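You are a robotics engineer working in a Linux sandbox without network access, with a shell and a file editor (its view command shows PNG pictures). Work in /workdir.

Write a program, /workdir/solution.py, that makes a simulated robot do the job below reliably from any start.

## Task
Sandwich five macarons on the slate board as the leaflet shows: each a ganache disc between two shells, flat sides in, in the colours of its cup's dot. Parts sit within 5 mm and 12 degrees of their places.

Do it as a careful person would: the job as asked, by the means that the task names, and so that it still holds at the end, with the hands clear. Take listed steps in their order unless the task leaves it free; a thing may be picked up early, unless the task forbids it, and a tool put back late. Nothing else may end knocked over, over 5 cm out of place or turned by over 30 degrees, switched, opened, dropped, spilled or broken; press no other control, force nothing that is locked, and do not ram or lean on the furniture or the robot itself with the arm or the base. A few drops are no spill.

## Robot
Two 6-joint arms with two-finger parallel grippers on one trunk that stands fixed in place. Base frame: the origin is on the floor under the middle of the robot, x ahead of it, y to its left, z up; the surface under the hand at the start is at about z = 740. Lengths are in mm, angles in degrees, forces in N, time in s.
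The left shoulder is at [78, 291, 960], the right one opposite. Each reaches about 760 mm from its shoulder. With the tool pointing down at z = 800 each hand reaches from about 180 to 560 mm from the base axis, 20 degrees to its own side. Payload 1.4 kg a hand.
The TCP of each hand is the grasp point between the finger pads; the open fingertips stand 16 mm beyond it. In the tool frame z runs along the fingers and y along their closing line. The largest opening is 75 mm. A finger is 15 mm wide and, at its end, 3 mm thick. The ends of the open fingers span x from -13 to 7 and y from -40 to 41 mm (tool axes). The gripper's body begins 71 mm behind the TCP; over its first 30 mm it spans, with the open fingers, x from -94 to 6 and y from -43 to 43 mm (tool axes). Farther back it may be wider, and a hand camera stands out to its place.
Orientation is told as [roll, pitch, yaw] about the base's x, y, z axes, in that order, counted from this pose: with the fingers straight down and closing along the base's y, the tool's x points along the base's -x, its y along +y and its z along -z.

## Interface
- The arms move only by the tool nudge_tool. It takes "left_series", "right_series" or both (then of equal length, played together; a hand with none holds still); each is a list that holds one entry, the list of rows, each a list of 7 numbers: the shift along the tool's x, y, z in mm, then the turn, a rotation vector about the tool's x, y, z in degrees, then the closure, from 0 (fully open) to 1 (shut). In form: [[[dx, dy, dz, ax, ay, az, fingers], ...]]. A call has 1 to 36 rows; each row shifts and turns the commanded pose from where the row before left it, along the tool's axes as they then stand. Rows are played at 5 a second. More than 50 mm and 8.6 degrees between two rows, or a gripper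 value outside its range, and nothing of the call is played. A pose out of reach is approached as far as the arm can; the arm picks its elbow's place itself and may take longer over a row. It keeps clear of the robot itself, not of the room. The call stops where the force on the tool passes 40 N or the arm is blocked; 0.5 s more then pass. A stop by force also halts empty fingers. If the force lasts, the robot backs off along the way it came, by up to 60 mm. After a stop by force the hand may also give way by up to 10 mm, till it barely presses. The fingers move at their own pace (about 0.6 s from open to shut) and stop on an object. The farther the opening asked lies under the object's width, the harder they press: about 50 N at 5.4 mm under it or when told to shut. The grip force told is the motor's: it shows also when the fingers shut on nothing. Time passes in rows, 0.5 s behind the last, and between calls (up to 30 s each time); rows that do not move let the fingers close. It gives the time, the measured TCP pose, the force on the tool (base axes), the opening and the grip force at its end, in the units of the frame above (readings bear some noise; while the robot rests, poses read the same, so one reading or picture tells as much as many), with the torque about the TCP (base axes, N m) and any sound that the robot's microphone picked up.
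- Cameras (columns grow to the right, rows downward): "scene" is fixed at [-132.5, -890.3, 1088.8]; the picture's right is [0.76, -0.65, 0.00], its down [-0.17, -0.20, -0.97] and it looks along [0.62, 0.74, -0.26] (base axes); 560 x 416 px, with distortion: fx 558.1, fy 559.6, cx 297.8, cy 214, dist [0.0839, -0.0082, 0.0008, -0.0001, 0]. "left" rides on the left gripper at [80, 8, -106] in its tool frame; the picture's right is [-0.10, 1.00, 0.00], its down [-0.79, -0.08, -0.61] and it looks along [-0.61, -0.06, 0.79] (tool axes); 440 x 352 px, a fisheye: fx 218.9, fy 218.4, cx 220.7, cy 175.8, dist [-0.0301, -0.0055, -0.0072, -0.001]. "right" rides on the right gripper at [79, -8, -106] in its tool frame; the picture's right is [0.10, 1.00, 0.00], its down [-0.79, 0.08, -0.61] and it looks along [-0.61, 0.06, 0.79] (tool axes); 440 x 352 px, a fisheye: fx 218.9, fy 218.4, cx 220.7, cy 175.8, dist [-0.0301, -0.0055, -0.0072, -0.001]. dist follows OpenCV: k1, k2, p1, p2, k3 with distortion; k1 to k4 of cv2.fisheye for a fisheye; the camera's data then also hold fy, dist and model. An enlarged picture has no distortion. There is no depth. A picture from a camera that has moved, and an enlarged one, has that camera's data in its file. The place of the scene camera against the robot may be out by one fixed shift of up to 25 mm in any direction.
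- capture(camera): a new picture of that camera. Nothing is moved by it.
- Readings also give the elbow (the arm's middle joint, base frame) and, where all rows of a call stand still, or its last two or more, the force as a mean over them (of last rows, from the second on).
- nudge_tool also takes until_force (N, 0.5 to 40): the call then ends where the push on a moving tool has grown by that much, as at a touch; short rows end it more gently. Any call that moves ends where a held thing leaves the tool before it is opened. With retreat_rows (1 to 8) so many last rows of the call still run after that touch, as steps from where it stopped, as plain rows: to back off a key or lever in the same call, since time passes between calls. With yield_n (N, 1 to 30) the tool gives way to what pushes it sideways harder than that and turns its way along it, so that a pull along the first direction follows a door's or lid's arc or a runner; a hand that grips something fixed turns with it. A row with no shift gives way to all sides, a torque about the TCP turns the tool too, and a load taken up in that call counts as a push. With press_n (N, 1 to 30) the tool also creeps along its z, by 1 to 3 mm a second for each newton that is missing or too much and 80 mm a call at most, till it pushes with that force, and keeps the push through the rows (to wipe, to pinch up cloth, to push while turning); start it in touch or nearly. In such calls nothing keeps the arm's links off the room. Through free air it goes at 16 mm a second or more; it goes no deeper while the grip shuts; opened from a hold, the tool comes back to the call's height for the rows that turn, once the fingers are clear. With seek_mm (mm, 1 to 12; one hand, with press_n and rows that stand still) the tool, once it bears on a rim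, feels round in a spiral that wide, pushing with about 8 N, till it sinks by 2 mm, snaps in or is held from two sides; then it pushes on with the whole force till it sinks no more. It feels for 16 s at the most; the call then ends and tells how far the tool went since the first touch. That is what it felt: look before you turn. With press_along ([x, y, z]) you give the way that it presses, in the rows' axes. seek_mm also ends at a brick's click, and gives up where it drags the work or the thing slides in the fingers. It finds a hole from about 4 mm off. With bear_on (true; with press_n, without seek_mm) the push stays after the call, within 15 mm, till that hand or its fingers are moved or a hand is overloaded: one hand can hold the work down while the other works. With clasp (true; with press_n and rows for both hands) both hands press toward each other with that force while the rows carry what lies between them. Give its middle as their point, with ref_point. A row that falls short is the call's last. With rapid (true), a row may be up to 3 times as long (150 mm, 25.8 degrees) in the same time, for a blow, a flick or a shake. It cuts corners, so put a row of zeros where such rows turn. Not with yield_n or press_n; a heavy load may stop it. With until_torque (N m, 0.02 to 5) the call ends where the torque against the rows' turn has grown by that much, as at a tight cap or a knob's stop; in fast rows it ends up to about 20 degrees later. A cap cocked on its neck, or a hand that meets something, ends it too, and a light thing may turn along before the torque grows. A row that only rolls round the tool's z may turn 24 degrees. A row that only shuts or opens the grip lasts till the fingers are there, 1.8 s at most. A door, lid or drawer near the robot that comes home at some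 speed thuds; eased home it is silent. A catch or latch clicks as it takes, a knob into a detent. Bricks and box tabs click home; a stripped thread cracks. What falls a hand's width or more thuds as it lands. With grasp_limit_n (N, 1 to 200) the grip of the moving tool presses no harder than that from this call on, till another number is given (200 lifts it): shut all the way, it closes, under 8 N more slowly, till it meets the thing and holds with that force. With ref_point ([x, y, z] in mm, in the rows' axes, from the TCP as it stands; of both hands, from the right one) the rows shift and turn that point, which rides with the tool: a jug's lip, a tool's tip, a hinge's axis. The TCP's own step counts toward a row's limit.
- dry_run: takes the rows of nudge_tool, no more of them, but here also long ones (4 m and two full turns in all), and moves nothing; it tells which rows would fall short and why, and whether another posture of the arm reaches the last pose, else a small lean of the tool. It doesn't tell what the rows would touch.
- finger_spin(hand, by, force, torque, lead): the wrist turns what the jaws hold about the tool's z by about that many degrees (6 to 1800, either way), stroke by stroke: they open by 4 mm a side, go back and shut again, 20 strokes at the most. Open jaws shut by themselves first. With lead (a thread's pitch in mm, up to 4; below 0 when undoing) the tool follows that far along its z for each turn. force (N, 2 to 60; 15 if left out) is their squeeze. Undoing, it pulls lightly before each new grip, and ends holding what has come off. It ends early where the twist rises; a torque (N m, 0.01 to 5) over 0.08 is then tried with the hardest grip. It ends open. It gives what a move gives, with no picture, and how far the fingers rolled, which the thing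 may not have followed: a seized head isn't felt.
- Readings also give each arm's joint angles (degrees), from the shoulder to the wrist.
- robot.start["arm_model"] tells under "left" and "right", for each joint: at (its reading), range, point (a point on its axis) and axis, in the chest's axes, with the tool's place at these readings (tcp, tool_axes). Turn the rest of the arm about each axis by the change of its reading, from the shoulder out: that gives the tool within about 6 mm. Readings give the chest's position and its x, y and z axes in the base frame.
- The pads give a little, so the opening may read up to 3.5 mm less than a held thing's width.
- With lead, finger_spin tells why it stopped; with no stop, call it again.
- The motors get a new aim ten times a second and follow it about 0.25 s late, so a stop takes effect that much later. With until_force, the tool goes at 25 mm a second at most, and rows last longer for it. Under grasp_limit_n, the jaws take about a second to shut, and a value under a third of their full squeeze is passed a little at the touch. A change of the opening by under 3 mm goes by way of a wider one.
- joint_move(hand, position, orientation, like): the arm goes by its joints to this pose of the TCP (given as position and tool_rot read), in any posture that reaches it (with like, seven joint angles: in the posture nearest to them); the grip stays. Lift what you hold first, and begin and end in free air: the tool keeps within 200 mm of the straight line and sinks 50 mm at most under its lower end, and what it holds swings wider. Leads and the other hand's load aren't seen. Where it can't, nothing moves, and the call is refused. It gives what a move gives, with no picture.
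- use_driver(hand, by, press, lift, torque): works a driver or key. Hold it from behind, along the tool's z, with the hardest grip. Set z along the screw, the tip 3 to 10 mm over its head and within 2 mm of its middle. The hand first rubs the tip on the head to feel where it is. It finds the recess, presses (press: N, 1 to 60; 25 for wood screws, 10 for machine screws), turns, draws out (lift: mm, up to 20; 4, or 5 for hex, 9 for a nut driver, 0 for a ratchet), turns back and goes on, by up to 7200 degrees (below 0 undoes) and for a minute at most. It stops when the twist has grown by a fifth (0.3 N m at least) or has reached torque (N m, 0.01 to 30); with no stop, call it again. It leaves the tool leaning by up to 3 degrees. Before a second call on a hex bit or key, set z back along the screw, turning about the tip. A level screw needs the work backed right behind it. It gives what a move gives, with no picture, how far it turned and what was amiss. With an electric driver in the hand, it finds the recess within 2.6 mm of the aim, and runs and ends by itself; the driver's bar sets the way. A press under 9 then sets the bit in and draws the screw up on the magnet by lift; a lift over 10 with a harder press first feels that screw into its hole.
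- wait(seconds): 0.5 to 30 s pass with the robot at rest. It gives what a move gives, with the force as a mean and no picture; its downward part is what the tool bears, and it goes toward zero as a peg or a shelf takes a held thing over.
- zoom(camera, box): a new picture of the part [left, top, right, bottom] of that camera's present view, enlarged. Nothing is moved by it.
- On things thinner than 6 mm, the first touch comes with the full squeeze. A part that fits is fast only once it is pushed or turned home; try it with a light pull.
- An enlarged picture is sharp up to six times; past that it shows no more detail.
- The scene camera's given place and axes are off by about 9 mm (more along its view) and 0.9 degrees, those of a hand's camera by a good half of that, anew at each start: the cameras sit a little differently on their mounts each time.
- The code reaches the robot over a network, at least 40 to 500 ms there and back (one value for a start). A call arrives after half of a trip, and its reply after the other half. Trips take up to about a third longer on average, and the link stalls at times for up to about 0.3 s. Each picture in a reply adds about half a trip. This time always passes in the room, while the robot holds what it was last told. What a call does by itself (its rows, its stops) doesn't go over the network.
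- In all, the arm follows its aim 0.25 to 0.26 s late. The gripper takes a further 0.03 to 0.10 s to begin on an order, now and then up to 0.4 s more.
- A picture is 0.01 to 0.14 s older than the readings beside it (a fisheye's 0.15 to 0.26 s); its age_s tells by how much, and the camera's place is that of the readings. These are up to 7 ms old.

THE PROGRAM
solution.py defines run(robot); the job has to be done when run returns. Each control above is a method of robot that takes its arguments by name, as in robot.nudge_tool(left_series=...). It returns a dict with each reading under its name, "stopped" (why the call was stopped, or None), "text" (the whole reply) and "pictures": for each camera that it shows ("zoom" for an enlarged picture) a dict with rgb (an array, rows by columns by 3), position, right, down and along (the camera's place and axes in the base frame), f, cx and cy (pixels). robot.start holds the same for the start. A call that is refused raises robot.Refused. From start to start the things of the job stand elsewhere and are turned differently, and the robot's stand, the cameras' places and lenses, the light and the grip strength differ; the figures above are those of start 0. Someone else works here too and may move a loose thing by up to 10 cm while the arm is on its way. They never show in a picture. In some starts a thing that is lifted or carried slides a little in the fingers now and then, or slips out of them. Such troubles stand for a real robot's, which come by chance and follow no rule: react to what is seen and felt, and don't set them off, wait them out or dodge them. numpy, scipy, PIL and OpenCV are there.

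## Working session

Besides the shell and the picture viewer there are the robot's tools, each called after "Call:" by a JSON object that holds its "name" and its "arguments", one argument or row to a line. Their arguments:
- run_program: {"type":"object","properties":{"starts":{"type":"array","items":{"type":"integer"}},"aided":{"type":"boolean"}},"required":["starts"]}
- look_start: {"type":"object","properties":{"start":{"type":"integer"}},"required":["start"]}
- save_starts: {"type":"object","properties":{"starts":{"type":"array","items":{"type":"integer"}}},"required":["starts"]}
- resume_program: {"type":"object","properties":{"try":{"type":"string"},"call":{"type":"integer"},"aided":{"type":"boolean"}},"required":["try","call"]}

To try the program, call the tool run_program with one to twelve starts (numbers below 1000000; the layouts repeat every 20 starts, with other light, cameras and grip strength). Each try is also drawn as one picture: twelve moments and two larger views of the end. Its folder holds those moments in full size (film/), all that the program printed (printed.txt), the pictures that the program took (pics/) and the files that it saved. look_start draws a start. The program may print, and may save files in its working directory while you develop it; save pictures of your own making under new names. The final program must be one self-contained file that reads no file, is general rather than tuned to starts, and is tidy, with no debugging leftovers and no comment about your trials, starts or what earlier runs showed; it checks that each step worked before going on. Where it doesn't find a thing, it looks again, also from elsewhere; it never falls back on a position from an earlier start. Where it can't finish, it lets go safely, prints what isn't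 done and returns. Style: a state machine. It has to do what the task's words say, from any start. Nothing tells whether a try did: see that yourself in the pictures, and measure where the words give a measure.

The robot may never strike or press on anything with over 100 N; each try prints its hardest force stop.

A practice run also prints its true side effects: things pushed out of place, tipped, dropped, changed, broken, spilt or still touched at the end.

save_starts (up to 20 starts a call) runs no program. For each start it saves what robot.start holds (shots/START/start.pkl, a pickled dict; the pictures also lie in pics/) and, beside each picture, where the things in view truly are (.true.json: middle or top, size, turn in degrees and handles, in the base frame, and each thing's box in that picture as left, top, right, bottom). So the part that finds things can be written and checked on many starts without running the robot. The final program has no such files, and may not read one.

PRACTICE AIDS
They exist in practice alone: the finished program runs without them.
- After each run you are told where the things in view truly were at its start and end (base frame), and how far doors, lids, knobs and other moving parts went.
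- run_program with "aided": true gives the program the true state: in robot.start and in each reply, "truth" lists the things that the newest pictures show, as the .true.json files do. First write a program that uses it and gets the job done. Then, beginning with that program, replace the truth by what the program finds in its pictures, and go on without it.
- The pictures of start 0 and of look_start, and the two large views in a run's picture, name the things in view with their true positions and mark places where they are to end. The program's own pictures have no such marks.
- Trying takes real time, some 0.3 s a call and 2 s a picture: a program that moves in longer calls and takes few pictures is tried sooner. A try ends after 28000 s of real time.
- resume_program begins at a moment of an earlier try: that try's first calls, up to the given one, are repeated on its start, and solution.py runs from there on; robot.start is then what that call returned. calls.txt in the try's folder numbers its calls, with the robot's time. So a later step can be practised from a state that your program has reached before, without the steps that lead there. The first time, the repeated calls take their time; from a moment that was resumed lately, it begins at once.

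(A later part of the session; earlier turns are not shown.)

```bash
cd /workdir && cat src/f_scene.py src/g_plan.py
```

```text
# --------------------------------------------------------------------- scene

@dataclass(eq=False)
class Cup:
    """A cup, the colours that its dot asks for, and the parts in it from the bottom up."""
    offset: float
    shell: str
    ganache: str
    stack: list = field(default_factory=list)

    def colour_of(self, kind):
        return self.ganache if kind == 'ganache' else self.shell


@dataclass(eq=False)
class Part:
    kind: str
    cup: Cup
    centre: np.ndarray = None
    mark: Mark = None       # while it lies loose
    flat: float = 0.0       # from -1, seen dome up, to 1, seen flat side up
    colour: np.ndarray = None       # as last seen from close by

    @property
    def name(self):
        return self.cup.colour_of(self.kind)

    @property
    def placed(self):
        return self in self.cup.stack

    def __str__(self):
        return f'{self.name} ' + ('ganache' if self.kind == 'ganache' else f'{self.kind} shell')

    def put_at(self, centre):
        self.centre, self.mark = centre, Mark(at_height(centre, 0))

    def swap_with(self, other):
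        self.centre, other.centre = other.centre, self.centre
        self.mark, other.mark = other.mark, self.mark
        self.flat, other.flat = 0.0, self.flat


def on_mark(mark, spot):
    """A spot of a mark's own frame in the base frame."""
    return mark.centre + spot @ turn(mark.yaw * UP).T


def off_mark(mark, point):
    """A point of the base frame in a mark's own frame."""
    return (point - mark.centre) @ turn(mark.yaw * UP)


def board_spot(sort, offset):
    """A rim's or a dot's place in the board's frame, whose x axis runs through the cups."""
    return np.array([offset, -DOT_OFFSET if sort == 'dot' else 0.0, USUAL_Z[sort]])


def overlay(pairs, tolerance, allowed=lambda shift, yaw: 0.0):
    """The level motion that takes the most first points of these pairs onto their second points.

    Gives it as a mark, with the indexes of the pairs that it fits.  allowed rates the motions."""
    if len(pairs) < 2:
        return None, []
    a, b = (np.array([complex(*pair[k][:2]) for pair in pairs]) for k in (0, 1))
    i, j = np.triu_indices(len(pairs), 1)
    usable = (np.abs(a[i] - a[j]) > 30) & (np.abs(np.abs(a[i] - a[j]) - np.abs(b[i] - b[j])) < tolerance)
    i, j = i[usable], j[usable]
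    spin = np.exp(1j * np.angle((b[i] - b[j]) / (a[i] - a[j])))
    moved = (a - (a[i] + a[j])[:, None] / 2) * spin[:, None] + (b[i] + b[j])[:, None] / 2
    votes = np.maximum(1 - (np.abs(moved - b) / tolerance) ** 2, 0).sum(1)
    votes = votes + allowed(np.abs(moved - a).mean(1), np.degrees(np.angle(spin)))
    if not len(votes) or votes.max() < 1:
        return None, []
    fits = np.nonzero(np.abs(moved[votes.argmax()] - b) < tolerance)[0]
    a, b = a[fits], b[fits]
    spin = np.exp(1j * np.angle(np.sum((b - b.mean()) * np.conj(a - a.mean()))))
    shift = b.mean() - a.mean() * spin
    return Mark(np.array([shift.real, shift.imag, 0.0]), float(np.degrees(np.angle(spin)))), fits


def gather(views, slack):
    """Sort the blobs of these views into things: a mark for each, with its (view, blob) finds."""
    things = {}
    for view in views:
        blobs = find_blobs(view, slack)
        pairs = [(blob, mark) for blob in blobs for mark, ((_, first), *_) in things.items()
                 if blob.sort == first.sort and akin(blob.colour, first.colour)
                 and gap(blob.centre, mark.centre) < 300 * slack]
        motion, _ = overlay([(blob.centre, mark.centre) for blob, mark in pairs], 60 * slack,
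                            lambda shift, yaw: -shift / 40 - np.abs(yaw) / 8)
        view.sightings = []
        for blob in blobs:
            place = at_height(blob.centre if motion is None else on_mark(motion, blob.centre), 0)
            near = [mark for other, mark in pairs if other is blob and gap(place, mark.centre) < 70 * slack]
            mark = min(near, key=lambda m: gap(place, m.centre), default=Mark(place))
            things.setdefault(mark, []).append((view, blob))
            view.sightings.append(rough_sighting(view, blob, mark))
    return things


def find_leaflet(views):
    """The middle of the leaflet's lower edge and the way its back faces: a light sheet's width on the dark table."""
    step = 3.0
    xs, ys = np.arange(200, 800, step), np.arange(-700, 350, step)
    plane = np.stack(np.broadcast_arrays(xs, ys[:, None], TABLE_Z), -1)
    layers = []
    for view in views:
        pixels = view.pixels(plane)
        dark = 0.3 * np.percentile(view.rgb, 97)
        layers.append((np.log(np.maximum(view.colours(pixels).mean(2), dark)).astype(np.float32),
                       np.pad(view.shows(pixels)[4:-4, 4:-4], 4).astype(np.float32)))
    width = int(2 * LEAFLET_HALF_WIDTH / step)
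    best, middle = (0.45, None), np.array([len(xs), len(ys)]) / 2
    for yaw in range(-36, 37, 2):
        warp = cv2.getRotationMatrix2D(middle, yaw, 1)
        rise, seen = 0, 0.05
        for layer in layers:
            light, shown = (cv2.warpAffine(image, warp, (len(xs), len(ys))) for image in layer)
            both = cv2.erode(shown, np.ones((1, 9)), borderValue=0) > 0.99
            change = cv2.blur(np.roll(light, -2, 1) - np.roll(light, 2, 1), (3, 1))
            rise, seen = rise + np.clip(change / 0.6, 0, 1) * both, seen + both
        edge = (rise / seen).astype(np.float32)
        ends = cv2.blur(edge, (1, 12))
        score = cv2.blur(edge, (1, width), borderType=cv2.BORDER_CONSTANT)
        score -= 0.4 * sum(np.roll(ends, way * (width // 2 + 8), 0) for way in (1, -1))
        row, column = np.unravel_index(score.argmax(), score.shape)
        if score[row, column] > best[0]:
            x, y = cv2.invertAffineTransform(warp) @ [column, row, 1] * step + [xs[0], ys[0]]
            best = score[row, column], Mark(np.array([x, y, 0.0]), float(yaw))
            second = score[:, np.abs(np.arange(len(xs)) - column) > 10].max()  #dbg
    dbg('leaflet', best[1] and ('%.2f %.2f' % (best[0], second), best[1].centre, best[1].yaw))  #dbg
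    return best[1]


def is_sound(sighting, view, guess, reach, least_share):
    """Whether an outline fit really found a thing of the right size near the guess."""
    if sighting is None or sighting.share < least_share or sighting.agreement < LEAST_AGREEMENT:
        return False
    centre, surprise = sighting.centre_at(view, guess[2])
    return gap(centre, guess) < 1.6 * reach and abs(surprise) < 5


def looks_like(rgb, name, margin=1.0):
    """Whether no other colour of its sort fits better by more than this margin."""
    rivals = SHELL_COLOURS if name in SHELL_COLOURS else GANACHE_COLOURS
    return unlikeness(rgb, name) < margin + min(2.5, *(unlikeness(rgb, rival) for rival in rivals))


def fit_part(view, kind, guess, reach):
    """Fit a part's outline as level, unless it fits clearly better when tilted."""
    level = fit_outline(view, kind, guess, reach)
    if level is None or level.agreement > 0.85:
        return level
    tilted = fit_outline(view, kind, guess, reach, slant=6)
    return tilted if tilted and tilted.agreement > level.agreement + 0.1 else level


def sight_part(view, part, reach):
    """The part's sighting near its known place, if its size and colour are right."""
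    sighting = fit_part(view, part.kind, part.centre, reach)
    sound = is_sound(sighting, view, part.centre, reach, 0.45) and looks_like(sighting.colour, part.name, 2.6)
    return sighting if sound else None


class Disc:
    """What some pictures tell of a loose disc that has no name yet."""

    def __init__(self, mark, finds):
        finds = sorted(finds, key=lambda find: -find[0].pixels_per_mm(find[1].centre))
        self.view, blob = finds[0]
        self.pixel = self.view.pixels(at_height(mark.centre, USUAL_Z['disc']))
        self.colours = [blob.colour for _, blob in finds[:5]]
        ground = self.view.colour_around(blob.centre, 0.75 * blob.width)
        self.on_dark = ground is not None and ground.mean() < 0.55 * np.percentile(self.view.rgb, 97)
        self.flat = float(np.clip(sum(self._flatness(*find) for find in finds), -1, 1))

    @staticmethod
    def _flatness(view, blob):
        sighting = fit_outline(view, 'lower', blob.centre, 6)
        if not is_sound(sighting, view, blob.centre, 6, 0.45):
            return 0.0
        return flatness(view, sighting.centre_at(view, blob.centre[2])[0], sighting.colour)

    def centre_at(self, z):
        return self.view.on_plane(self.pixel, z)

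    def doubt(self, part, may_have_moved):
        """How much speaks against this being that part.  Glare pales some colours, so the best one counts most."""
        unlike = [unlikeness(colour, part.name) for colour in self.colours]
        way = 0 if part.centre is None else gap(self.centre_at(part.centre[2]), part.centre)
        if way > 20 and not may_have_moved:
            return MOST_DOUBT
        return ((np.mean(unlike) + min(unlike)) / 2 + max(-FLAT_UP[part.kind] * self.flat, 0) * may_have_moved
                + 1 / len(unlike) + min(way / 150, 1))


class Scene:
    """What is known of the leaflet, the board and the parts."""

    def __init__(self):
        self.leaflet = self.board = self.board_mark = None
        self.cups, self.parts = [], []
        self.free_spots = []

    def place_of(self, part):
        return on_mark(self.board, np.array([part.cup.offset, 0.0, STACK_Z[part.kind]]))

    def known_parts(self):
        return [part for part in self.parts if part.centre is not None]

    def twin_of(self, part):
        """The other shell of this one's colour, if it lies loose."""
        return next((other for other in self.parts if other.name == part.name and other is not part and other.mark), None)

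    def look_alike(self, part):
        """Another loose part of this kind whose colour fits clearly better what was seen in this one's place."""
        best = min((other for other in self.parts if other.mark and other.kind == part.kind),
                   key=lambda other: unlikeness(part.colour, other.name) - 0.7 * (other is part))
        return None if best is part else best

    def is_upside_down(self, part):
        """Whether a shell seems to lie the wrong side up for its layer, or its twin more surely the right side."""
        twin, wanted = self.twin_of(part), FLAT_UP[part.kind]
        return wanted * part.flat < max(wanted * twin.flat if twin else 0, 0) - 0.4

    def blocks_a_cup(self, part):
        return part.centre is not None and any(gap(part.centre, self.place_of(other)) < 46 for other in self.parts)

    def block_out(self, view, but=()):
        view.block_out([(part.kind, part.centre) for part in self.known_parts() if part not in but])

    def _on_table(self, things):
        """Leave out what only seems to lie there: the leaflet's print and the neighbours' things."""
        def plausible(mark):
            behind, aside, _ = off_mark(self.leaflet, mark.centre)
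            return abs(aside) < 560 and (behind < 0 or abs(aside) > LEAFLET_HALF_WIDTH)
        return {mark: finds for mark, finds in things.items() if plausible(mark)}

    def read_board(self, things, views):
        """Find the board for the first time and read its dots."""
        pairs = [(board_spot(finds[0][1].sort, offset), mark.centre) for offset in CUP_OFFSETS
                 for mark, finds in self._on_table(things).items() if finds[0][1].sort != 'disc']
        board, fits = overlay(pairs, 8)
        if len(fits) < 6 or np.ptp([pairs[i][0][0] for i in fits]) < np.ptp(CUP_OFFSETS):
            return False
        rings, cores = [], []
        for offset in CUP_OFFSETS:
            dot = on_mark(board, board_spot('dot', offset))
            readings = []
            for view in sorted(views, key=lambda v: -v.pixels_per_mm(dot)):
                sighting = fit_outline(view, 'dot', dot, 6)
                if len(readings) < 4 and is_sound(sighting, view, dot, 6, 0.7):
                    readings.append([view.colour_around(sighting.centre(view), radius) for radius in (9.5, 2)])
            readings = [reading for reading in readings if all(colour is not None for colour in reading)]
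            if not readings:
                return False
            rings.append([ring for ring, _ in readings])
            cores.append([core for _, core in readings])
        self.cups = [Cup(*cup) for cup in zip(CUP_OFFSETS, name_each(rings, SHELL_COLOURS),
                                              name_each(cores, GANACHE_COLOURS))]
        self.parts = [Part(kind, cup) for kind in LAYERS for cup in self.cups]
        self.board, self.board_mark = board, Mark(board.centre, board.yaw)
        return True

    def find_board(self, view):
        """Look for the board anew, by its rims, its dots and what is stacked on it."""
        view.block_out()
        pairs, coloured = [], []
        for blob in find_blobs(view, 0.2):
            for cup in self.cups:
                if blob.sort == 'disc' and cup.stack and looks_like(blob.colour, cup.stack[-1].name):
                    top = view.on_plane(view.pixels(blob.centre), cup.stack[-1].centre[2])
                    pairs.append((board_spot('rim', cup.offset), top))
                elif blob.sort == 'rim' or blob.sort == 'dot' and looks_like(blob.colour, cup.shell):
                    pairs.append((board_spot(blob.sort, cup.offset), blob.centre))
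                else:
                    continue
                coloured.append(blob.sort != 'rim')
        board, fits = overlay(pairs, 7)
        if len(fits) < 3 or not any(coloured[i] for i in fits):
            return False
        if max(gap(on_mark(board, pairs[i][0]), on_mark(self.board, pairs[i][0])) for i in fits) > 5:
            self._shift_board(board)
            self.board_mark = Mark(board.centre, board.yaw)
        return True

    def _shift_board(self, board):
        for part in self.parts:
            if part.placed:
                part.centre = on_mark(board, off_mark(self.board, part.centre))
        self.board = board

    def support_under(self, disc, part):
        """The height of what a loose disc lies on: another part, the slate, a light tray or the dark table."""
        for other in sorted(self.known_parts(), key=lambda other: -other.centre[2]):
            z = other.centre[2] + HALF_HEIGHT[other.kind]
            if other is not part and gap(disc.centre_at(z + 5), other.centre) < 20:
                return z
        x, y, _ = off_mark(self.board, disc.centre_at(SLATE_Z + 5))
        if abs(x) < BOARD_HALF_SIZE[0] and abs(y - BOARD_MIDDLE) < BOARD_HALF_SIZE[1]:
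            return SLATE_Z
        return TABLE_Z if disc.on_dark else TRAY_Z

    def find_parts(self, things, wanted):
        """Tell which of these things the wanted parts are; gives those that were found."""
        discs = [Disc(mark, finds) for mark, finds in self._on_table(things).items() if finds[0][1].sort == 'disc']
        parts = wanted + [part for part in self.known_parts() if part not in wanted]
< truncated lines 311-321 >
...at, disc.colours[0]
                found.append(part)
        return found

    @staticmethod
    def _straying(parts, discs, costs):
        """Further doubt for each part and disc: the shells lie together on one tray, the ganache on another."""
        places = np.array([disc.centre_at(USUAL_Z['disc']) for disc in discs])
        likeliest, fillings = places[costs.argmin(1)], np.array([part.kind == 'ganache' for part in parts])
        middles = np.array([np.median(likeliest[fillings == filling], 0) for filling in fillings])
        return np.clip((np.linalg.norm(places - middles[:, None], axis=-1) - TRAY_REACH) / 60, 0, 2)

    def find_strays(self, view, seen, wanted):
        """Look in a wide picture for this part, and for the others that aren't where they were."""
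        view.block_out()
        strays = [part for part in self.known_parts() if part is wanted or part.mark and part not in seen
                  and view.pixels_per_mm(part.centre) > 0.7 and view.shows(view.ring(part.centre, 24)).all()]
        return wanted in self.find_parts(gather([copy(view)], 0.18), strays)

    def sight(self, view, reach):
        """Measure the board and the parts in a picture, where they are expected."""
        self.block_out(view)
        found = [(sight_part(view, part, reach), part.mark, part.centre[2] * UP)
                 for part in self.parts if part.mark is not None]
        found += [(sight_part(view, top, reach), self.board_mark, off_mark(self.board, top.centre))
                  for cup in self.cups for top in cup.stack[-1:]]
        for cup, sort in itertools.product(self.cups, ('dot', 'rim')):
            spot = board_spot(sort, cup.offset)
            sighting = fit_outline(view, sort, on_mark(self.board, spot), reach)
            if is_sound(sighting, view, on_mark(self.board, spot), reach, 0.3):
                found.append((sighting, self.board_mark, spot))
        view.sightings = [replace(sighting, mark=mark, spot=spot) for sighting, mark, spot in found if sighting]

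    def lies_right(self, view, part):
        """Whether this picture shows a part in its place."""
        sighting, place = sight_part(view, part, 5), self.place_of(part)
        dbg('  below', sighting and sighting.centre_at(view, place[2])[0] - place, true_offset(part))  #dbg
        return sighting is not None and gap(sighting.centre_at(view, place[2])[0], place) < ALLOWED

    def adopt_marks(self):
        self.board = Mark(self.board_mark.centre, self.board_mark.yaw)
        for part in self.parts:
            if part.mark is not None:
                part.centre = at_height(part.mark.centre, part.centre[2])

    def observe(self, hand, view):
        """Learn from a picture taken at work.  Gives the loose parts that it confirms, and whether it confirms the board."""
        self.sight(view, 5)
        hand.model.learn(view)
        places = [(sighting, sighting.centre_at(view, sighting.spot[2])[0]) for sighting in view.sightings]
        seen = []
        for part, (sighting, centre) in itertools.product(self.parts, places):
            if sighting.mark is part.mark:
                seen.append(part)
                if view.pixels_per_mm(centre) > 1.2:
                    part.centre, part.colour = centre, sighting.colour
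                    part.flat = np.clip(part.flat + flatness(view, centre, sighting.colour), -1, 1)
                    if gap(centre, part.mark.centre) > 2.5:
                        part.put_at(centre)
        dbg('  obs', ['%s %.1f' % (p.name[:3] + p.kind[0], p.flat) for p in seen], len(places), 'drift', view.drift[3:], 'z', np.array([s.centre(view)[2] - s.spot[2] for s, _ in places]))  #dbg
        return seen, self._confirm_board(view, [(s.spot, centre) for s, centre in places if s.mark is self.board_mark])

    def _confirm_board(self, view, pairs):
        """Fit the board to pairs of a spot on it and where that was seen."""
        board, fits = overlay(pairs, 2.5)
        if len(fits) < 2 or not self._colours_agree(view, board):
            return False
        misses = np.array([pairs[i][1] - on_mark(self.board_mark, pairs[i][0]) for i in fits])
        dbg('  board', len(fits), 'of', len(pairs), misses.mean(0), misses.std(0))  #dbg
        if np.linalg.norm(misses, axis=1).max() < 3:
            board = Mark(self.board_mark.centre + misses.mean(0) * [1, 1, 0], self.board_mark.yaw)
        elif len(fits) > 2:
            self.board_mark = Mark(board.centre, board.yaw)
        else:
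            return False
        self._shift_board(board)
        return True

    def _colours_agree(self, view, board):
        """Guards against taking one cup for its neighbour."""
        colours = [(view.colour_around(on_mark(board, board_spot('dot', cup.offset)), 9.5, SLATE_Z), cup.shell)
                   for cup in self.cups]
        votes = [looks_like(colour, name) for colour, name in colours if colour is not None]
        return 2 * sum(votes) >= len(votes)


# ------------------------------------------------------------------ planning

def grasp_tip(kind, centre, yaw, pitch):
    """Where the fingertips go to hold a part by its widest line (also for stacks of angles)."""
    ahead = np.asarray(5.5 - 0.11 * pitch)[..., None] * heading(yaw)
    return centre - ahead + (TIP_HEIGHT[kind] - HALF_HEIGHT[kind]) * UP


def viewing_height(pitch):
    """The least height over its goal at which the hand's camera still looks down on it."""
    return max(10.0, 2.4 * (pitch - 25))


def box_distance(points, low, high):
    return np.linalg.norm(np.maximum(np.maximum(low - points, points - high), 0), axis=-1)


def line_distance(points, a, b):
    share = np.clip(np.sum((points - a) * (b - a), -1) / np.sum((b - a) ** 2, -1), 0, 1)
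    return np.linalg.norm(points - a - share[..., None] * (b - a), axis=-1)


@dataclass
class Transfer:
    """One part's way in one hand: to its cup, or to a free spot from where the other hand goes on."""
    part: Part
    hand: Hand
    pitch: float
    spot: np.ndarray
    cost: float


class Planner:
    """Chooses hands, stances and ways that are in reach and clear of everything."""

    def __init__(self, scene, hands):
        self.scene, self.hands = scene, hands
        self.free_up_to = 0.0
        self.failed = []        # (hand, stance) that could not be reached

    def _wall(self):
        """The wall stands somewhere behind the leaflet and behind every place where a part has lain."""
        self.free_up_to = max(self.free_up_to, self.scene.leaflet.centre[0] + 160,
                              *(part.centre[0] + 75 for part in self.scene.known_parts()))
        return self.free_up_to

    @staticmethod
    def _room_to_body(hand, q, balls):
        """The hand's room to the stand, the shoulder and the upper arm, as the robot reckons it from its readings."""
        tcp, rot, joints, _ = hand.chain.forward(q)
        centres = tcp[:, None] + balls[:, :3] @ flip(rot)
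        shoulder, elbow = joints[:, 1:2], joints[:, 2:3]
        arm = [line_distance(centres, shoulder, end) - ARM_RADIUS for end in (elbow, shoulder - 150 * UP)]
        return np.min(np.min([box_distance(centres, *PLATFORM) + 5, *arm], 0) - balls[:, 3], 1)

    def _room(self, hand, tips, rots, opening, carried):
        """For a stack of poses: the arm's room (below 0 if out of reach), the hand's room among the parts, the elbow's bend."""
        q, short = hand.chain.inverse(*hand.model.readings_for(tips, rots, 1), margin=4)
        elbow, *wrist = np.moveaxis(hand.chain.forward(q + hand.model.flaws[:6])[2], 1, 0)[2:]
        arm = np.stack([(elbow + wrist[0]) / 2, *wrist], 1) + hand.model.flaws[9:12]
        fingers = FINGER_BALLS + [0, opening / 2, 0, 0]
        balls = np.vstack([fingers, fingers * [1, -1, 1, 1], BODY_BALLS])
        centres = np.concatenate([tips[:, None] + (balls[:, :3] - FINGERTIP) @ flip(rots), arm], 1)
        radii = np.r_[balls[:, 3], [ARM_RADIUS] * 4]

        leaflet = self.scene.leaflet
        slanted = (centres - at_height(leaflet.centre, TABLE_Z)) @ turn(leaflet.yaw * UP) @ turn([0, LEAFLET_LEAN, 0])
        other = next(h for h in self.hands if h is not hand)
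        parked = other.chain.forward(other.park_angles)
        parked = np.vstack([parked[0], parked[2], (parked[2][1] + parked[2][2]) / 2])
        room = np.min([
            box_distance(slanted, [0, -LEAFLET_HALF_WIDTH, 0], [150, LEAFLET_HALF_WIDTH, LEAFLET_LENGTH]) - 10,
            box_distance(centres, *PLATFORM),
            self._wall() - centres[..., 0],
            np.linalg.norm(centres[..., None, :] - parked, axis=-1).min(-1) - 70,
            np.where(radii > 10, centres[..., 2] - RIM_Z + 5, 99)], 0) - radii
        room = np.min([room.min(1), self._room_to_body(hand, q, balls),
                       np.where(short < 1, q[:, 2] - LEAST_ELBOW, -short)], 0)

        parts = [part for part in self.scene.known_parts()
                 if part is not carried and not (carried and part.placed and part.cup is carried.cup)]
        among = [np.maximum(np.linalg.norm((centres - part.centre)[..., :2], axis=-1) - DIAMETER[part.kind] / 2,
                            centres[..., 2] - part.centre[2] - HALF_HEIGHT[part.kind]) - radii for part in parts]
        return room, np.min(among, (0, 2)), q[:, 2]

    def ratings(self, hand, part, centre, pitches=PITCHES):
        """For each pitch, the cost of the best way to hold a part at this place, and its yaw."""
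        turns = np.arange(-75.0, 76, 15)
        pitch, yaw = np.meshgrid(pitches, bearing(centre - hand.chain.shoulder) + turns, indexing='ij')
        room, among, bend = self._room(hand, grasp_tip(part.kind, centre, yaw.ravel(), pitch.ravel()),
                                       attitude(yaw.ravel(), pitch.ravel()), DIAMETER[part.kind] + OPEN_BY, part)
        cost = (np.maximum(1 - room / 25, 0) ** 2 * 3 + np.maximum(1 - among / 6, 0) ** 2 * 4
                + np.maximum(STEADY_ELBOW + 5 - bend, 0) ** 2 / 12)
        cost = np.where((room > 0) & (among > 0), cost, np.inf).reshape(pitch.shape)
        cost = cost + ((pitch - 15) / 12) ** 2 + (turns / 45) ** 2
        for stance in (stance for other, stance in self.failed if other is hand and gap(stance.tip, centre) < 25):
            cost = cost + 4 * ((np.abs(yaw - stance.yaw) < 20) & (np.abs(pitch - stance.pitch) < 8))
        return cost.min(1), yaw[0, cost.argmin(1)]

    def best_yaw(self, hand, part, centre, pitch):
        costs, yaws = self.ratings(hand, part, centre, [pitch])
        return yaws[0] if np.isfinite(costs[0]) else None

    def free_spots(self, part):
        """Middles for this part on spots of the trays that other parts have left."""
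        others = [other.centre for other in self.scene.known_parts() if other is not part]
        return [spot + HALF_HEIGHT[part.kind] * UP for spot in self.scene.free_spots
                if all(gap(spot, centre) > 48 for centre in others)]

    def resting_spot(self, hand, part, pitch):
        """The free spot where this hand can best lay down the part that it holds, or None."""
        rated = [(self.ratings(hand, part, spot, [pitch])[0][0] + gap(spot, part.centre) / 200, spot)
                 for spot in self.free_spots(part)]
        cost, spot = min(rated, key=lambda pair: pair[0], default=(np.inf, None))
        return spot if np.isfinite(cost) else None

    def transfer(self, part, aside=False):
        """The cheapest first leg of a part's way to its cup, or None.  If aside, it leads to a free spot."""
        picks = {hand: self.ratings(hand, part, part.centre)[0] for hand in self.hands}
        flat_view = np.maximum(PITCHES - 25, 0) / 1.8
        places = {hand: self.ratings(hand, part, self.scene.place_of(part))[0] + flat_view for hand in self.hands}
        options = [(hand, None, picks[hand] + places[hand] + (np.inf if aside else 0)) for hand in self.hands]
        if min(costs.min() for _, _, costs in options) > RELAY_COST:
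            for spot in self.free_spots(part):
                stops = {hand: self.ratings(hand, part, spot)[0] for hand in self.hands}
                options += [(first, spot, picks[first] + stops[first] + RELAY_COST + np.min(stops[last] + places[last]))
                            for first, last in itertools.product(self.hands, repeat=2) if gap(spot, part.centre) > 20]
        hand, spot, costs = min(options, key=lambda option: option[2].min())
        return Transfer(part, hand, PITCHES[costs.argmin()], spot, costs.min()) if np.isfinite(costs.min()) else None

    def lookouts(self, place, first):
        """Hands and stances from which to look for something: round its last place first, then everywhere."""
        spots = [at_height(place, HOVER_Z + 50) + [x, y, 0] for x, y in ((0, 0), (-70, 0), (0, 110), (0, -110), (80, 0))]
        spots += [np.array([x, y, HOVER_Z + 70]) + self.scene.leaflet.centre for x, y in TABLE_LOOKS]
        for spot in spots:
            for hand in sorted(self.hands, key=lambda hand: hand is not first):
                yaw, pitch = np.reshape(np.meshgrid([0.0, -30, 30, -60, 60], [10.0, 0, 25]), (2, -1))
                yaw = yaw + bearing(spot - hand.chain.shoulder)
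                room, _, bend = self._room(hand, np.tile(spot, (len(yaw), 1)), attitude(yaw, pitch), FULL_OPENING, None)
                room = np.minimum(room, bend - STEADY_ELBOW)
                if room.max() > 5:
                    best = np.argmax(np.minimum(room, 20))
                    first = hand
                    yield hand, Stance(spot, yaw[best], pitch[best])
                    break

    def _lane(self, hand, y, z):
        """A stance in the free lane in front of the leaflet."""
        tip = np.array([max(self.scene.leaflet.centre[0] - 140, 315), y, z])
        return Stance(tip, 0.7 * bearing(tip - hand.chain.shoulder), 12.0)

    def route(self, hand, goal, carried):
        """Stances that lead to a goal with room to spare, or else with the most room; None if there is none."""
        start = hand.stance()
        a, b = start.tip[1], goal.tip[1]
        detours = [[]] + [[self._lane(hand, y, z) for y in ys] for z in (HOVER_Z, HOVER_Z + 70)
                          for ys in ([(a + b) / 2], [0.75 * a + 0.25 * b], [0.25 * a + 0.75 * b], [a], [b],
                                     [0.75 * a + 0.25 * b, 0.25 * a + 0.75 * b], [a, b])]
        best, most = None, -4.0
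        share = np.linspace(0, 1, 14)[:, None]
        for detour in detours:
            stops = np.array([[*s.tip, s.yaw, s.pitch] for s in [start, *detour, goal]])
            path = np.vstack([p + (q - p) * share for p, q in zip(stops, stops[1:])])
            room, among, _ = self._room(hand, path[:, :3], attitude(path[:, 3], path[:, 4]), hand.opening, carried)
            room = np.minimum(room, 2 * among)
            if room.min() > min(25, room[0] - 2, room[-1] - 2):
                return detour + [goal]
            if room.min() > most:
                best, most = detour + [goal], room.min()
        return best
```

```bash
cd /workdir && cat src/h_job.py
```

```text
# ------------------------------------------------------------- state machine

class State(Enum):
    SURVEY = auto()
    CHOOSE = auto()
    APPROACH = auto()
    SWAP = auto()
    GRASP = auto()
    CARRY = auto()
    AIM = auto()
    CLOSE_IN = auto()
    SET_DOWN = auto()
    RELEASE = auto()
    CHECK = auto()
    SEEK_PART = auto()
    SEEK_BOARD = auto()
    TURN_BACK = auto()
    INSPECT = auto()
    WIND_UP = auto()
    DONE = auto()


class Job:
    """Each state is a method that does one step, checks it and names the next state."""

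    def __init__(self, robot):
        self.robot = robot
        self.right, self.left = Hand(robot, 'right'), Hand(robot, 'left')
        self.scene = Scene()
        self.planner = Planner(self.scene, [self.right, self.left])
        self.hand = None            # the one that is away from its parking place
        self.transfer = None
        self.yaw = 0.0
        self.grip = None            # the held part's middle from the fingertips, in tool axes
        self.origin = None          # where the held part lay
        self.tries = Counter()
        self.inspected = set()      # cups
        self.given_up = {}          # cup: why

    def run(self):
        state = State.SURVEY
        while state is not State.DONE:
            dbg('==', state.name, self.transfer and str(self.transfer.part))  #dbg
            try:
                state = getattr(self, state.name.lower())()
            except self.robot.Refused as refusal:
                print(f'The robot refused a call: {refusal}')
                state = State.DONE if state is State.WIND_UP else State.WIND_UP
        self.report()

    def report(self):
        if not self.scene.parts:
            print('Not done: the board and the parts were not found.')
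        for part in self.scene.parts:
            if not part.placed:
                print(f'Not done: the {part} is not in its place; {self.given_up.get(part.cup, "the work broke off")}.')

    # -- helpers

    @property
    def part(self):
        return self.transfer.part

    def too_often(self, what, limit):
        """Counts a try at something and tells whether it was one too many."""
        self.tries[what] += 1
        return self.tries[what] > limit

    def give_up(self, part, why):
        self.given_up[part.cup] = f'the {part} {why}'
        return State.CHOOSE

    def travel(self, goal):
        """Go to a stance by a free way.  If that fails, the planner will shun the stance."""
        route = self.planner.route(self.hand, goal, self.transfer and self.part)
        if route is not None and self.hand.move(route):
            return True
        self.planner.failed.append((self.hand, goal))
        return False

    def take_turn(self, hand):
        """Park the other hand before this one works."""
        if self.hand not in (None, hand):
            self.hand.set_opening(FULL_OPENING)
            if not (self.scene.parts and self.travel(self.hand.park)):
                self.hand.move([self.hand.stance().at(self.hand.park.tip[2]), self.hand.park])
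        self.hand = hand

    def rise(self):
        stance = self.hand.stance()
        return stance.tip[2] > HOVER_Z - 5 or self.hand.move([stance.at(HOVER_Z)], pace=0.5)

    def try_otherwise(self, stance, state):
        """Back away from a stance that didn't serve, and shun it from now on."""
        self.planner.failed.append((self.hand, stance))
        self.rise()
        return state

    def holds_part(self):
        return self.hand.closure == 1 and -6 < self.hand.opening - DIAMETER[self.part.kind] < 3

    def lost_part(self):
        """The fingers are empty; the part lies somewhere below them."""
        self.grip = None
        self.part.centre = at_height(self.hand.pose()[0], TRAY_Z + HALF_HEIGHT[self.part.kind])
        self.inspected.clear()
        return State.SEEK_PART

    def goal(self):
        return self.scene.place_of(self.part) if self.transfer.spot is None else self.transfer.spot

    def grasp_stance(self):
        pitch = self.transfer.pitch
        return Stance(grasp_tip(self.part.kind, self.part.centre, self.yaw, pitch), self.yaw, pitch)

    def release_stance(self, above):
        pitch = self.transfer.pitch
        return Stance(self.goal() + above * UP - attitude(self.yaw, pitch) @ self.grip, self.yaw, pitch)

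    def held_centre(self):
        tip, rot = self.hand.pose()
        return tip + rot @ self.grip

    def observe(self, close_up=True):
        """Take a picture; gives it, the loose parts that it confirms and whether it confirms the board."""
        view = self.hand.look(close_up)
        if self.grip is not None:
            self.part.centre = self.held_centre()
        return view, *self.scene.observe(self.hand, view)

    def sight_held(self, view):
        """The held part's sighting; it may have slid in the fingers."""
        view.block_out()
        rot, expected = self.hand.pose()[1], self.held_centre()
        for slide in (0, 5, -5, 10):
            sighting = fit_part(view, self.part.kind, expected + rot @ [-slide, 0, 0], 5)
            if sighting and sighting.share > 0.33 and sighting.agreement > 0.65:
                dbg('  held', self.grip, 'miss', rot.T @ (sighting.centre(view) - expected), '%.2f %.2f' % (sighting.share, sighting.agreement), slide)  #dbg
                return replace(sighting, local=sighting.local * HELD_LOOKS)
        dbg('  held: not seen')  #dbg
        return None

    def measure_grip(self, view):
        """Weigh where the part is seen in the fingers against where it was thought to be; gives the sighting."""
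        sighting = self.sight_held(view)
        if sighting is not None:
            rot = self.hand.pose()[1]
            weights = sighting.weights @ view.rot.T @ rot
            normal, miss = weights.T @ weights, (sighting.centre(view) - self.held_centre()) @ rot
            self.grip = self.grip + np.linalg.solve(normal + np.diag(1 / GRIP_SPREAD ** 2), normal @ miss)
        return sighting

    # -- states

    def survey(self):
        """Look round with both hands, calibrate them, and find the leaflet, the board and the parts."""
        if self.too_often('survey', 3):
            return State.WIND_UP
        scene, hands = self.scene, (self.right, self.left)
        elsewhere = (self.tries['survey'] - 1) * np.array([-15.0, 25.0, 15.0])
        scene.cups, scene.parts = [], []
        self.take_turn(self.left)
        self.look_round(self.right, FIRST_LOOKS, elsewhere)
        self.register((0.3, 0.2))
        scene.leaflet = find_leaflet(self.right.model.survey)
        if scene.leaflet is None:
            return State.SURVEY
        for hand in hands:
            self.look_round(hand, CLOSE_LOOKS[hand.side], elsewhere + (scene.leaflet.centre - NEAR_LEAFLET) * [1, 0.6, 0])
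        things = self.register((0.3, 0.2, 0.15))
        views = self.right.model.survey + self.left.model.survey
        if any(hand.model.fingertips is None for hand in hands) or not scene.read_board(things, views):
            return State.SURVEY
        if len(scene.find_parts(things, scene.parts)) < len(scene.parts) and self.tries['survey'] < 2:
            return State.SURVEY
        for reach in (7, 4, 3):
            for view in views:
                scene.sight(view, reach)
            for hand in hands:
                hand.model.solve((10, 5, 3, 3))
            scene.adopt_marks()
        scene.leaflet = find_leaflet(self.right.model.survey) or scene.leaflet
        dbg([(c.shell, c.ganache) for c in scene.cups], scene.board, [h.model.flaws for h in hands])  #dbg
        return State.CHOOSE

    def look_round(self, hand, stances, shift):
        self.take_turn(hand)
        model = hand.model
        for numbers in stances:
            stance = stance_of(*numbers)
            hand.move([replace(stance, tip=stance.tip + shift)], rest=2)
            model.survey.append(hand.look())
            if stance.pitch >= 25:
                model.survey.append(hand.look(close_up=True))
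        close_ups = [view for view in model.survey if view.fisheye is None]
        model.fingertips = find_fingertips(close_ups, model.mount_pos, model.mount_rot)

    def register(self, slacks):
        """Calibrate both hands roughly from the round things in their pictures; gives those things."""
        views = self.right.model.survey + self.left.model.survey
        for slack in slacks:
            for view in views:
                view.block_out()
            things = gather(views, slack)
            self.right.model.solve()
            self.left.model.solve()
        return things

    def choose(self):
        """Take the part that is easiest to bring in the lowest open layer; but first clear the cups of later parts."""
        waiting = [part for part in self.scene.parts if not part.placed and part.cup not in self.given_up]
        if not waiting:
            return State.INSPECT
        layer = [part for part in waiting if part.kind == waiting[0].kind]
        strays = [part for part in waiting if part not in layer and self.scene.blocks_a_cup(part)]
        transfers = (list(filter(None, (self.planner.transfer(part, aside=True) for part in strays)))
                     or list(filter(None, (self.planner.transfer(part) for part in layer if part.centre is not None))))
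        if not transfers:
            return self.give_up(layer[0], 'was not found' if layer[0].centre is None else 'is out of reach')
        last = self.transfer and self.part
        transfer = min(transfers, key=lambda t: t.cost + (t.hand is not self.hand) - 2 * (t.part is last))
        dbg('  plan', transfer.part, transfer.hand.side, transfer.pitch, transfer.spot, transfer.cost)  #dbg
        if self.too_often(transfer.part, 10):
            return self.give_up(transfer.part, 'could not be brought there')
        self.take_turn(transfer.hand)
        self.transfer = transfer
        return State.APPROACH

    def approach(self):
        """Bring the open fingers just over the part, looking at it on the way down."""
        hand, part = self.hand, self.part
        self.yaw = self.planner.best_yaw(hand, part, part.centre, self.transfer.pitch)
        hand.set_opening(DIAMETER[part.kind] + OPEN_BY)
        if self.yaw is None or not self.travel(self.grasp_stance().at(HOVER_Z)):
            return State.CHOOSE
        if part not in self.observe()[1]:
            return self.try_otherwise(self.grasp_stance(), State.SEEK_PART)
        if norm(part.centre - self.scene.place_of(part)) < GOOD_WITHIN:
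            return State.CHECK
        over = self.grasp_stance().at(part.centre[2] + viewing_height(self.transfer.pitch))
        if not hand.move([over], pace=0.4):
            return self.try_otherwise(over, State.CHOOSE)
        if part not in self.observe()[1]:
            return self.try_otherwise(over, State.SEEK_PART)
        side_shows = part.kind == 'lower' or not self.scene.blocks_a_cup(part)
        mistaken = self.scene.look_alike(part) or side_shows and self.scene.is_upside_down(part)
        return State.SWAP if mistaken else State.GRASP

    def swap(self):
        """The thing has another part's colour, or the wrong side up for its layer: the two change roles."""
        self.rise()
        other = self.scene.look_alike(self.part) or self.scene.twin_of(self.part)
        if other is None or self.too_often(('swap', self.part), 4):
            return self.give_up(self.part, 'lies the wrong side up')
        self.part.swap_with(other)
        return State.CHOOSE

    def grasp(self):
        """Go down round the part, shut gently and lift it."""
        hand, part, stance = self.hand, self.part, self.grasp_stance()
        hand.ease_down(stance)
        miss = hand.pose()[0] - stance.tip
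        if norm(miss[:2]) > 3.5 or miss[2] > 3:
            return self.try_otherwise(stance, State.CHOOSE)
        hand.grip(0)
        if not self.holds_part():
            hand.grip(DIAMETER[part.kind] + OPEN_BY)
            return State.SEEK_PART
        tip, rot = hand.pose()
        self.grip, self.origin, part.mark = (part.centre - tip) @ rot * [1, 0, 1], part.centre, None
        if abs(part.centre[2] - HALF_HEIGHT[part.kind] - TRAY_Z) < 1:
            self.scene.free_spots.append(at_height(part.centre, TRAY_Z))
        return State.CARRY

    def carry(self):
        """Lift the part and bring it over its goal."""
        self.rise()
        self.yaw = self.planner.best_yaw(self.hand, self.part, self.goal(), self.transfer.pitch)
        arrived = self.holds_part() and self.yaw is not None and self.travel(self.release_stance(0).at(HOVER_Z))
        if not self.holds_part():
            return self.lost_part()
        if not arrived:
            return State.TURN_BACK if self.yaw is None or self.too_often(('carry', self.part), 3) else State.CARRY
        return State.AIM

    def aim(self):
        """See the goal, what already lies there, and the part in the fingers."""
        view, _, board_seen = self.observe()
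        if self.transfer.spot is None:
            if not board_seen:
                return State.SEEK_BOARD
            stack = self.part.cup.stack
            if stack and not self.scene.lies_right(view, stack[-1]) and not self.too_often(('below', self.part), 1):
                below = stack.pop()
                below.put_at(below.centre)
                return State.TURN_BACK
        self.measure_grip(view)
        return State.CLOSE_IN

    def close_in(self):
        """Bring the part just over its goal, and see both once more."""
        over = self.release_stance(viewing_height(self.transfer.pitch))
        arrived = self.hand.move([over], pace=0.4)
        if not self.holds_part():
            return self.lost_part()
        if not arrived:
            return self.try_otherwise(over, State.TURN_BACK if self.too_often(('carry', self.part), 3) else State.CARRY)
        view, _, board_seen = self.observe()
        self.measure_grip(view)
        return State.SET_DOWN if board_seen or self.transfer.spot is not None else State.SEEK_BOARD

    def set_down(self):
        """Lower the part onto its goal and see whether it is in the right place; if not, lift it a little."""
        hand, part = self.hand, self.part
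        hand.ease_down(self.release_stance(0), SET_HEIGHTS[part.kind])
        if not self.holds_part():
            return self.lost_part()
        view = self.observe()[0]
        sighting, centre, goal = self.measure_grip(view), self.held_centre(), self.goal()
        tip, rot = hand.pose()
        if sighting is not None:
            centre = sighting.centre_at(view, goal[2] if part.kind == 'ganache' else max(goal[2], centre[2]))[0]
        dbg('  rests', centre - goal, 'by grip', self.held_centre() - goal, true_offset(part))  #dbg
        part.centre = at_height(centre, goal[2])
        if self.transfer.spot is not None or gap(centre, goal) < AIM_WITHIN or self.too_often(('set', part), 2):
            return State.RELEASE
        self.grip = (centre - tip) @ rot
        hand.move([hand.stance().at(tip[2] + 14)], pace=0.4)
        return State.CLOSE_IN

    def release(self):
        """Open and lift the empty fingers."""
        self.hand.grip(DIAMETER[self.part.kind] + 10)
        self.grip = None
        self.part.put_at(self.part.centre)
        self.rise()
        return State.CHECK

    def check(self):
        """See that the part lies where it should; if not, it counts as loose again."""
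        part = self.part
        _, seen, board_seen = self.observe()
        if part not in seen:
            return State.SEEK_PART
        if self.transfer.spot is not None:
            return State.CHOOSE
        if not board_seen:
            return State.SEEK_BOARD
        if part.kind == 'lower' and self.scene.is_upside_down(part):
            return State.SWAP
        off = gap(part.centre, self.scene.place_of(part))
        dbg('  check', part.centre - self.scene.place_of(part), part.flat, true_offset(part))  #dbg
        if off < GOOD_WITHIN or off < ALLOWED and self.too_often(('mend', part), 2):
            part.mark = None
            part.cup.stack.append(part)
        return State.CHOOSE

    def seek_part(self):
        """Look for a part that isn't where it was thought to be, from one place after another."""
        scene, part = self.scene, self.part
        self.rise()
        self.hand.set_opening(FULL_OPENING)
        for hand, stance in self.planner.lookouts(part.centre, self.hand):
            self.take_turn(hand)
            self.travel(stance)
            view, seen, board_seen = self.observe(close_up=False)
            if not board_seen:
                scene.find_board(view)
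            if part in seen or scene.find_strays(view, seen, part):
                return State.CHOOSE
        return self.give_up(part, 'was lost from sight')

    def seek_board(self):
        """Look for the board, which isn't where it was thought to be."""
        hand, holding = self.hand, self.grip is not None
        self.rise()
        if not self.too_often(('board', self.part), 4):
            for other, stance in self.planner.lookouts(self.scene.place_of(self.part), hand):
                if holding and other is not hand:
                    continue
                self.take_turn(other)
                self.travel(replace(stance, pitch=self.transfer.pitch) if holding else stance)
                if holding and not self.holds_part():
                    return self.lost_part()
                if self.scene.find_board(other.look()):
                    return State.CARRY if holding else State.SEEK_PART
        self.give_up(self.part, 'could not be aimed at its cup')
        return State.TURN_BACK if holding else State.CHOOSE

    def turn_back(self):
        """The goal can't be had with this hold: bring the part to a free spot, or else back to where it lay."""
        if self.too_often(('back', self.part), 4):
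            return State.WIND_UP
        spot = self.planner.resting_spot(self.hand, self.part, self.transfer.pitch)
        self.transfer.spot = self.origin if spot is None else spot
        self.tries['carry', self.part] = 0
        return State.CARRY

    def inspect(self):
        """Look once more at the top of every stack."""
        cup = next((cup for cup in self.scene.cups if cup not in self.inspected and cup not in self.given_up), None)
        if cup is None:
            return State.WIND_UP
        self.inspected.add(cup)
        transfer = self.planner.transfer(cup.stack[-1])
        if transfer is None:
            return State.INSPECT
        self.take_turn(transfer.hand)
        self.transfer = replace(transfer, spot=None)
        self.yaw = self.planner.best_yaw(self.hand, self.part, self.part.centre, transfer.pitch)
        if not self.travel(self.grasp_stance().at(HOVER_Z + 15)):
            return State.INSPECT
        cup.stack.pop().put_at(self.part.centre)
        return State.CHECK

    def wind_up(self):
        """Put down what is still held, and park."""
        if self.grip is not None and self.holds_part():
            self.hand.ease_down(self.hand.stance().at(TABLE_Z))
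            self.hand.grip(DIAMETER[self.part.kind] + 10)
        if self.hand is not None:
            self.rise()
            self.take_turn(None)
        return State.DONE


def run(robot):
    Job(robot).run()
```

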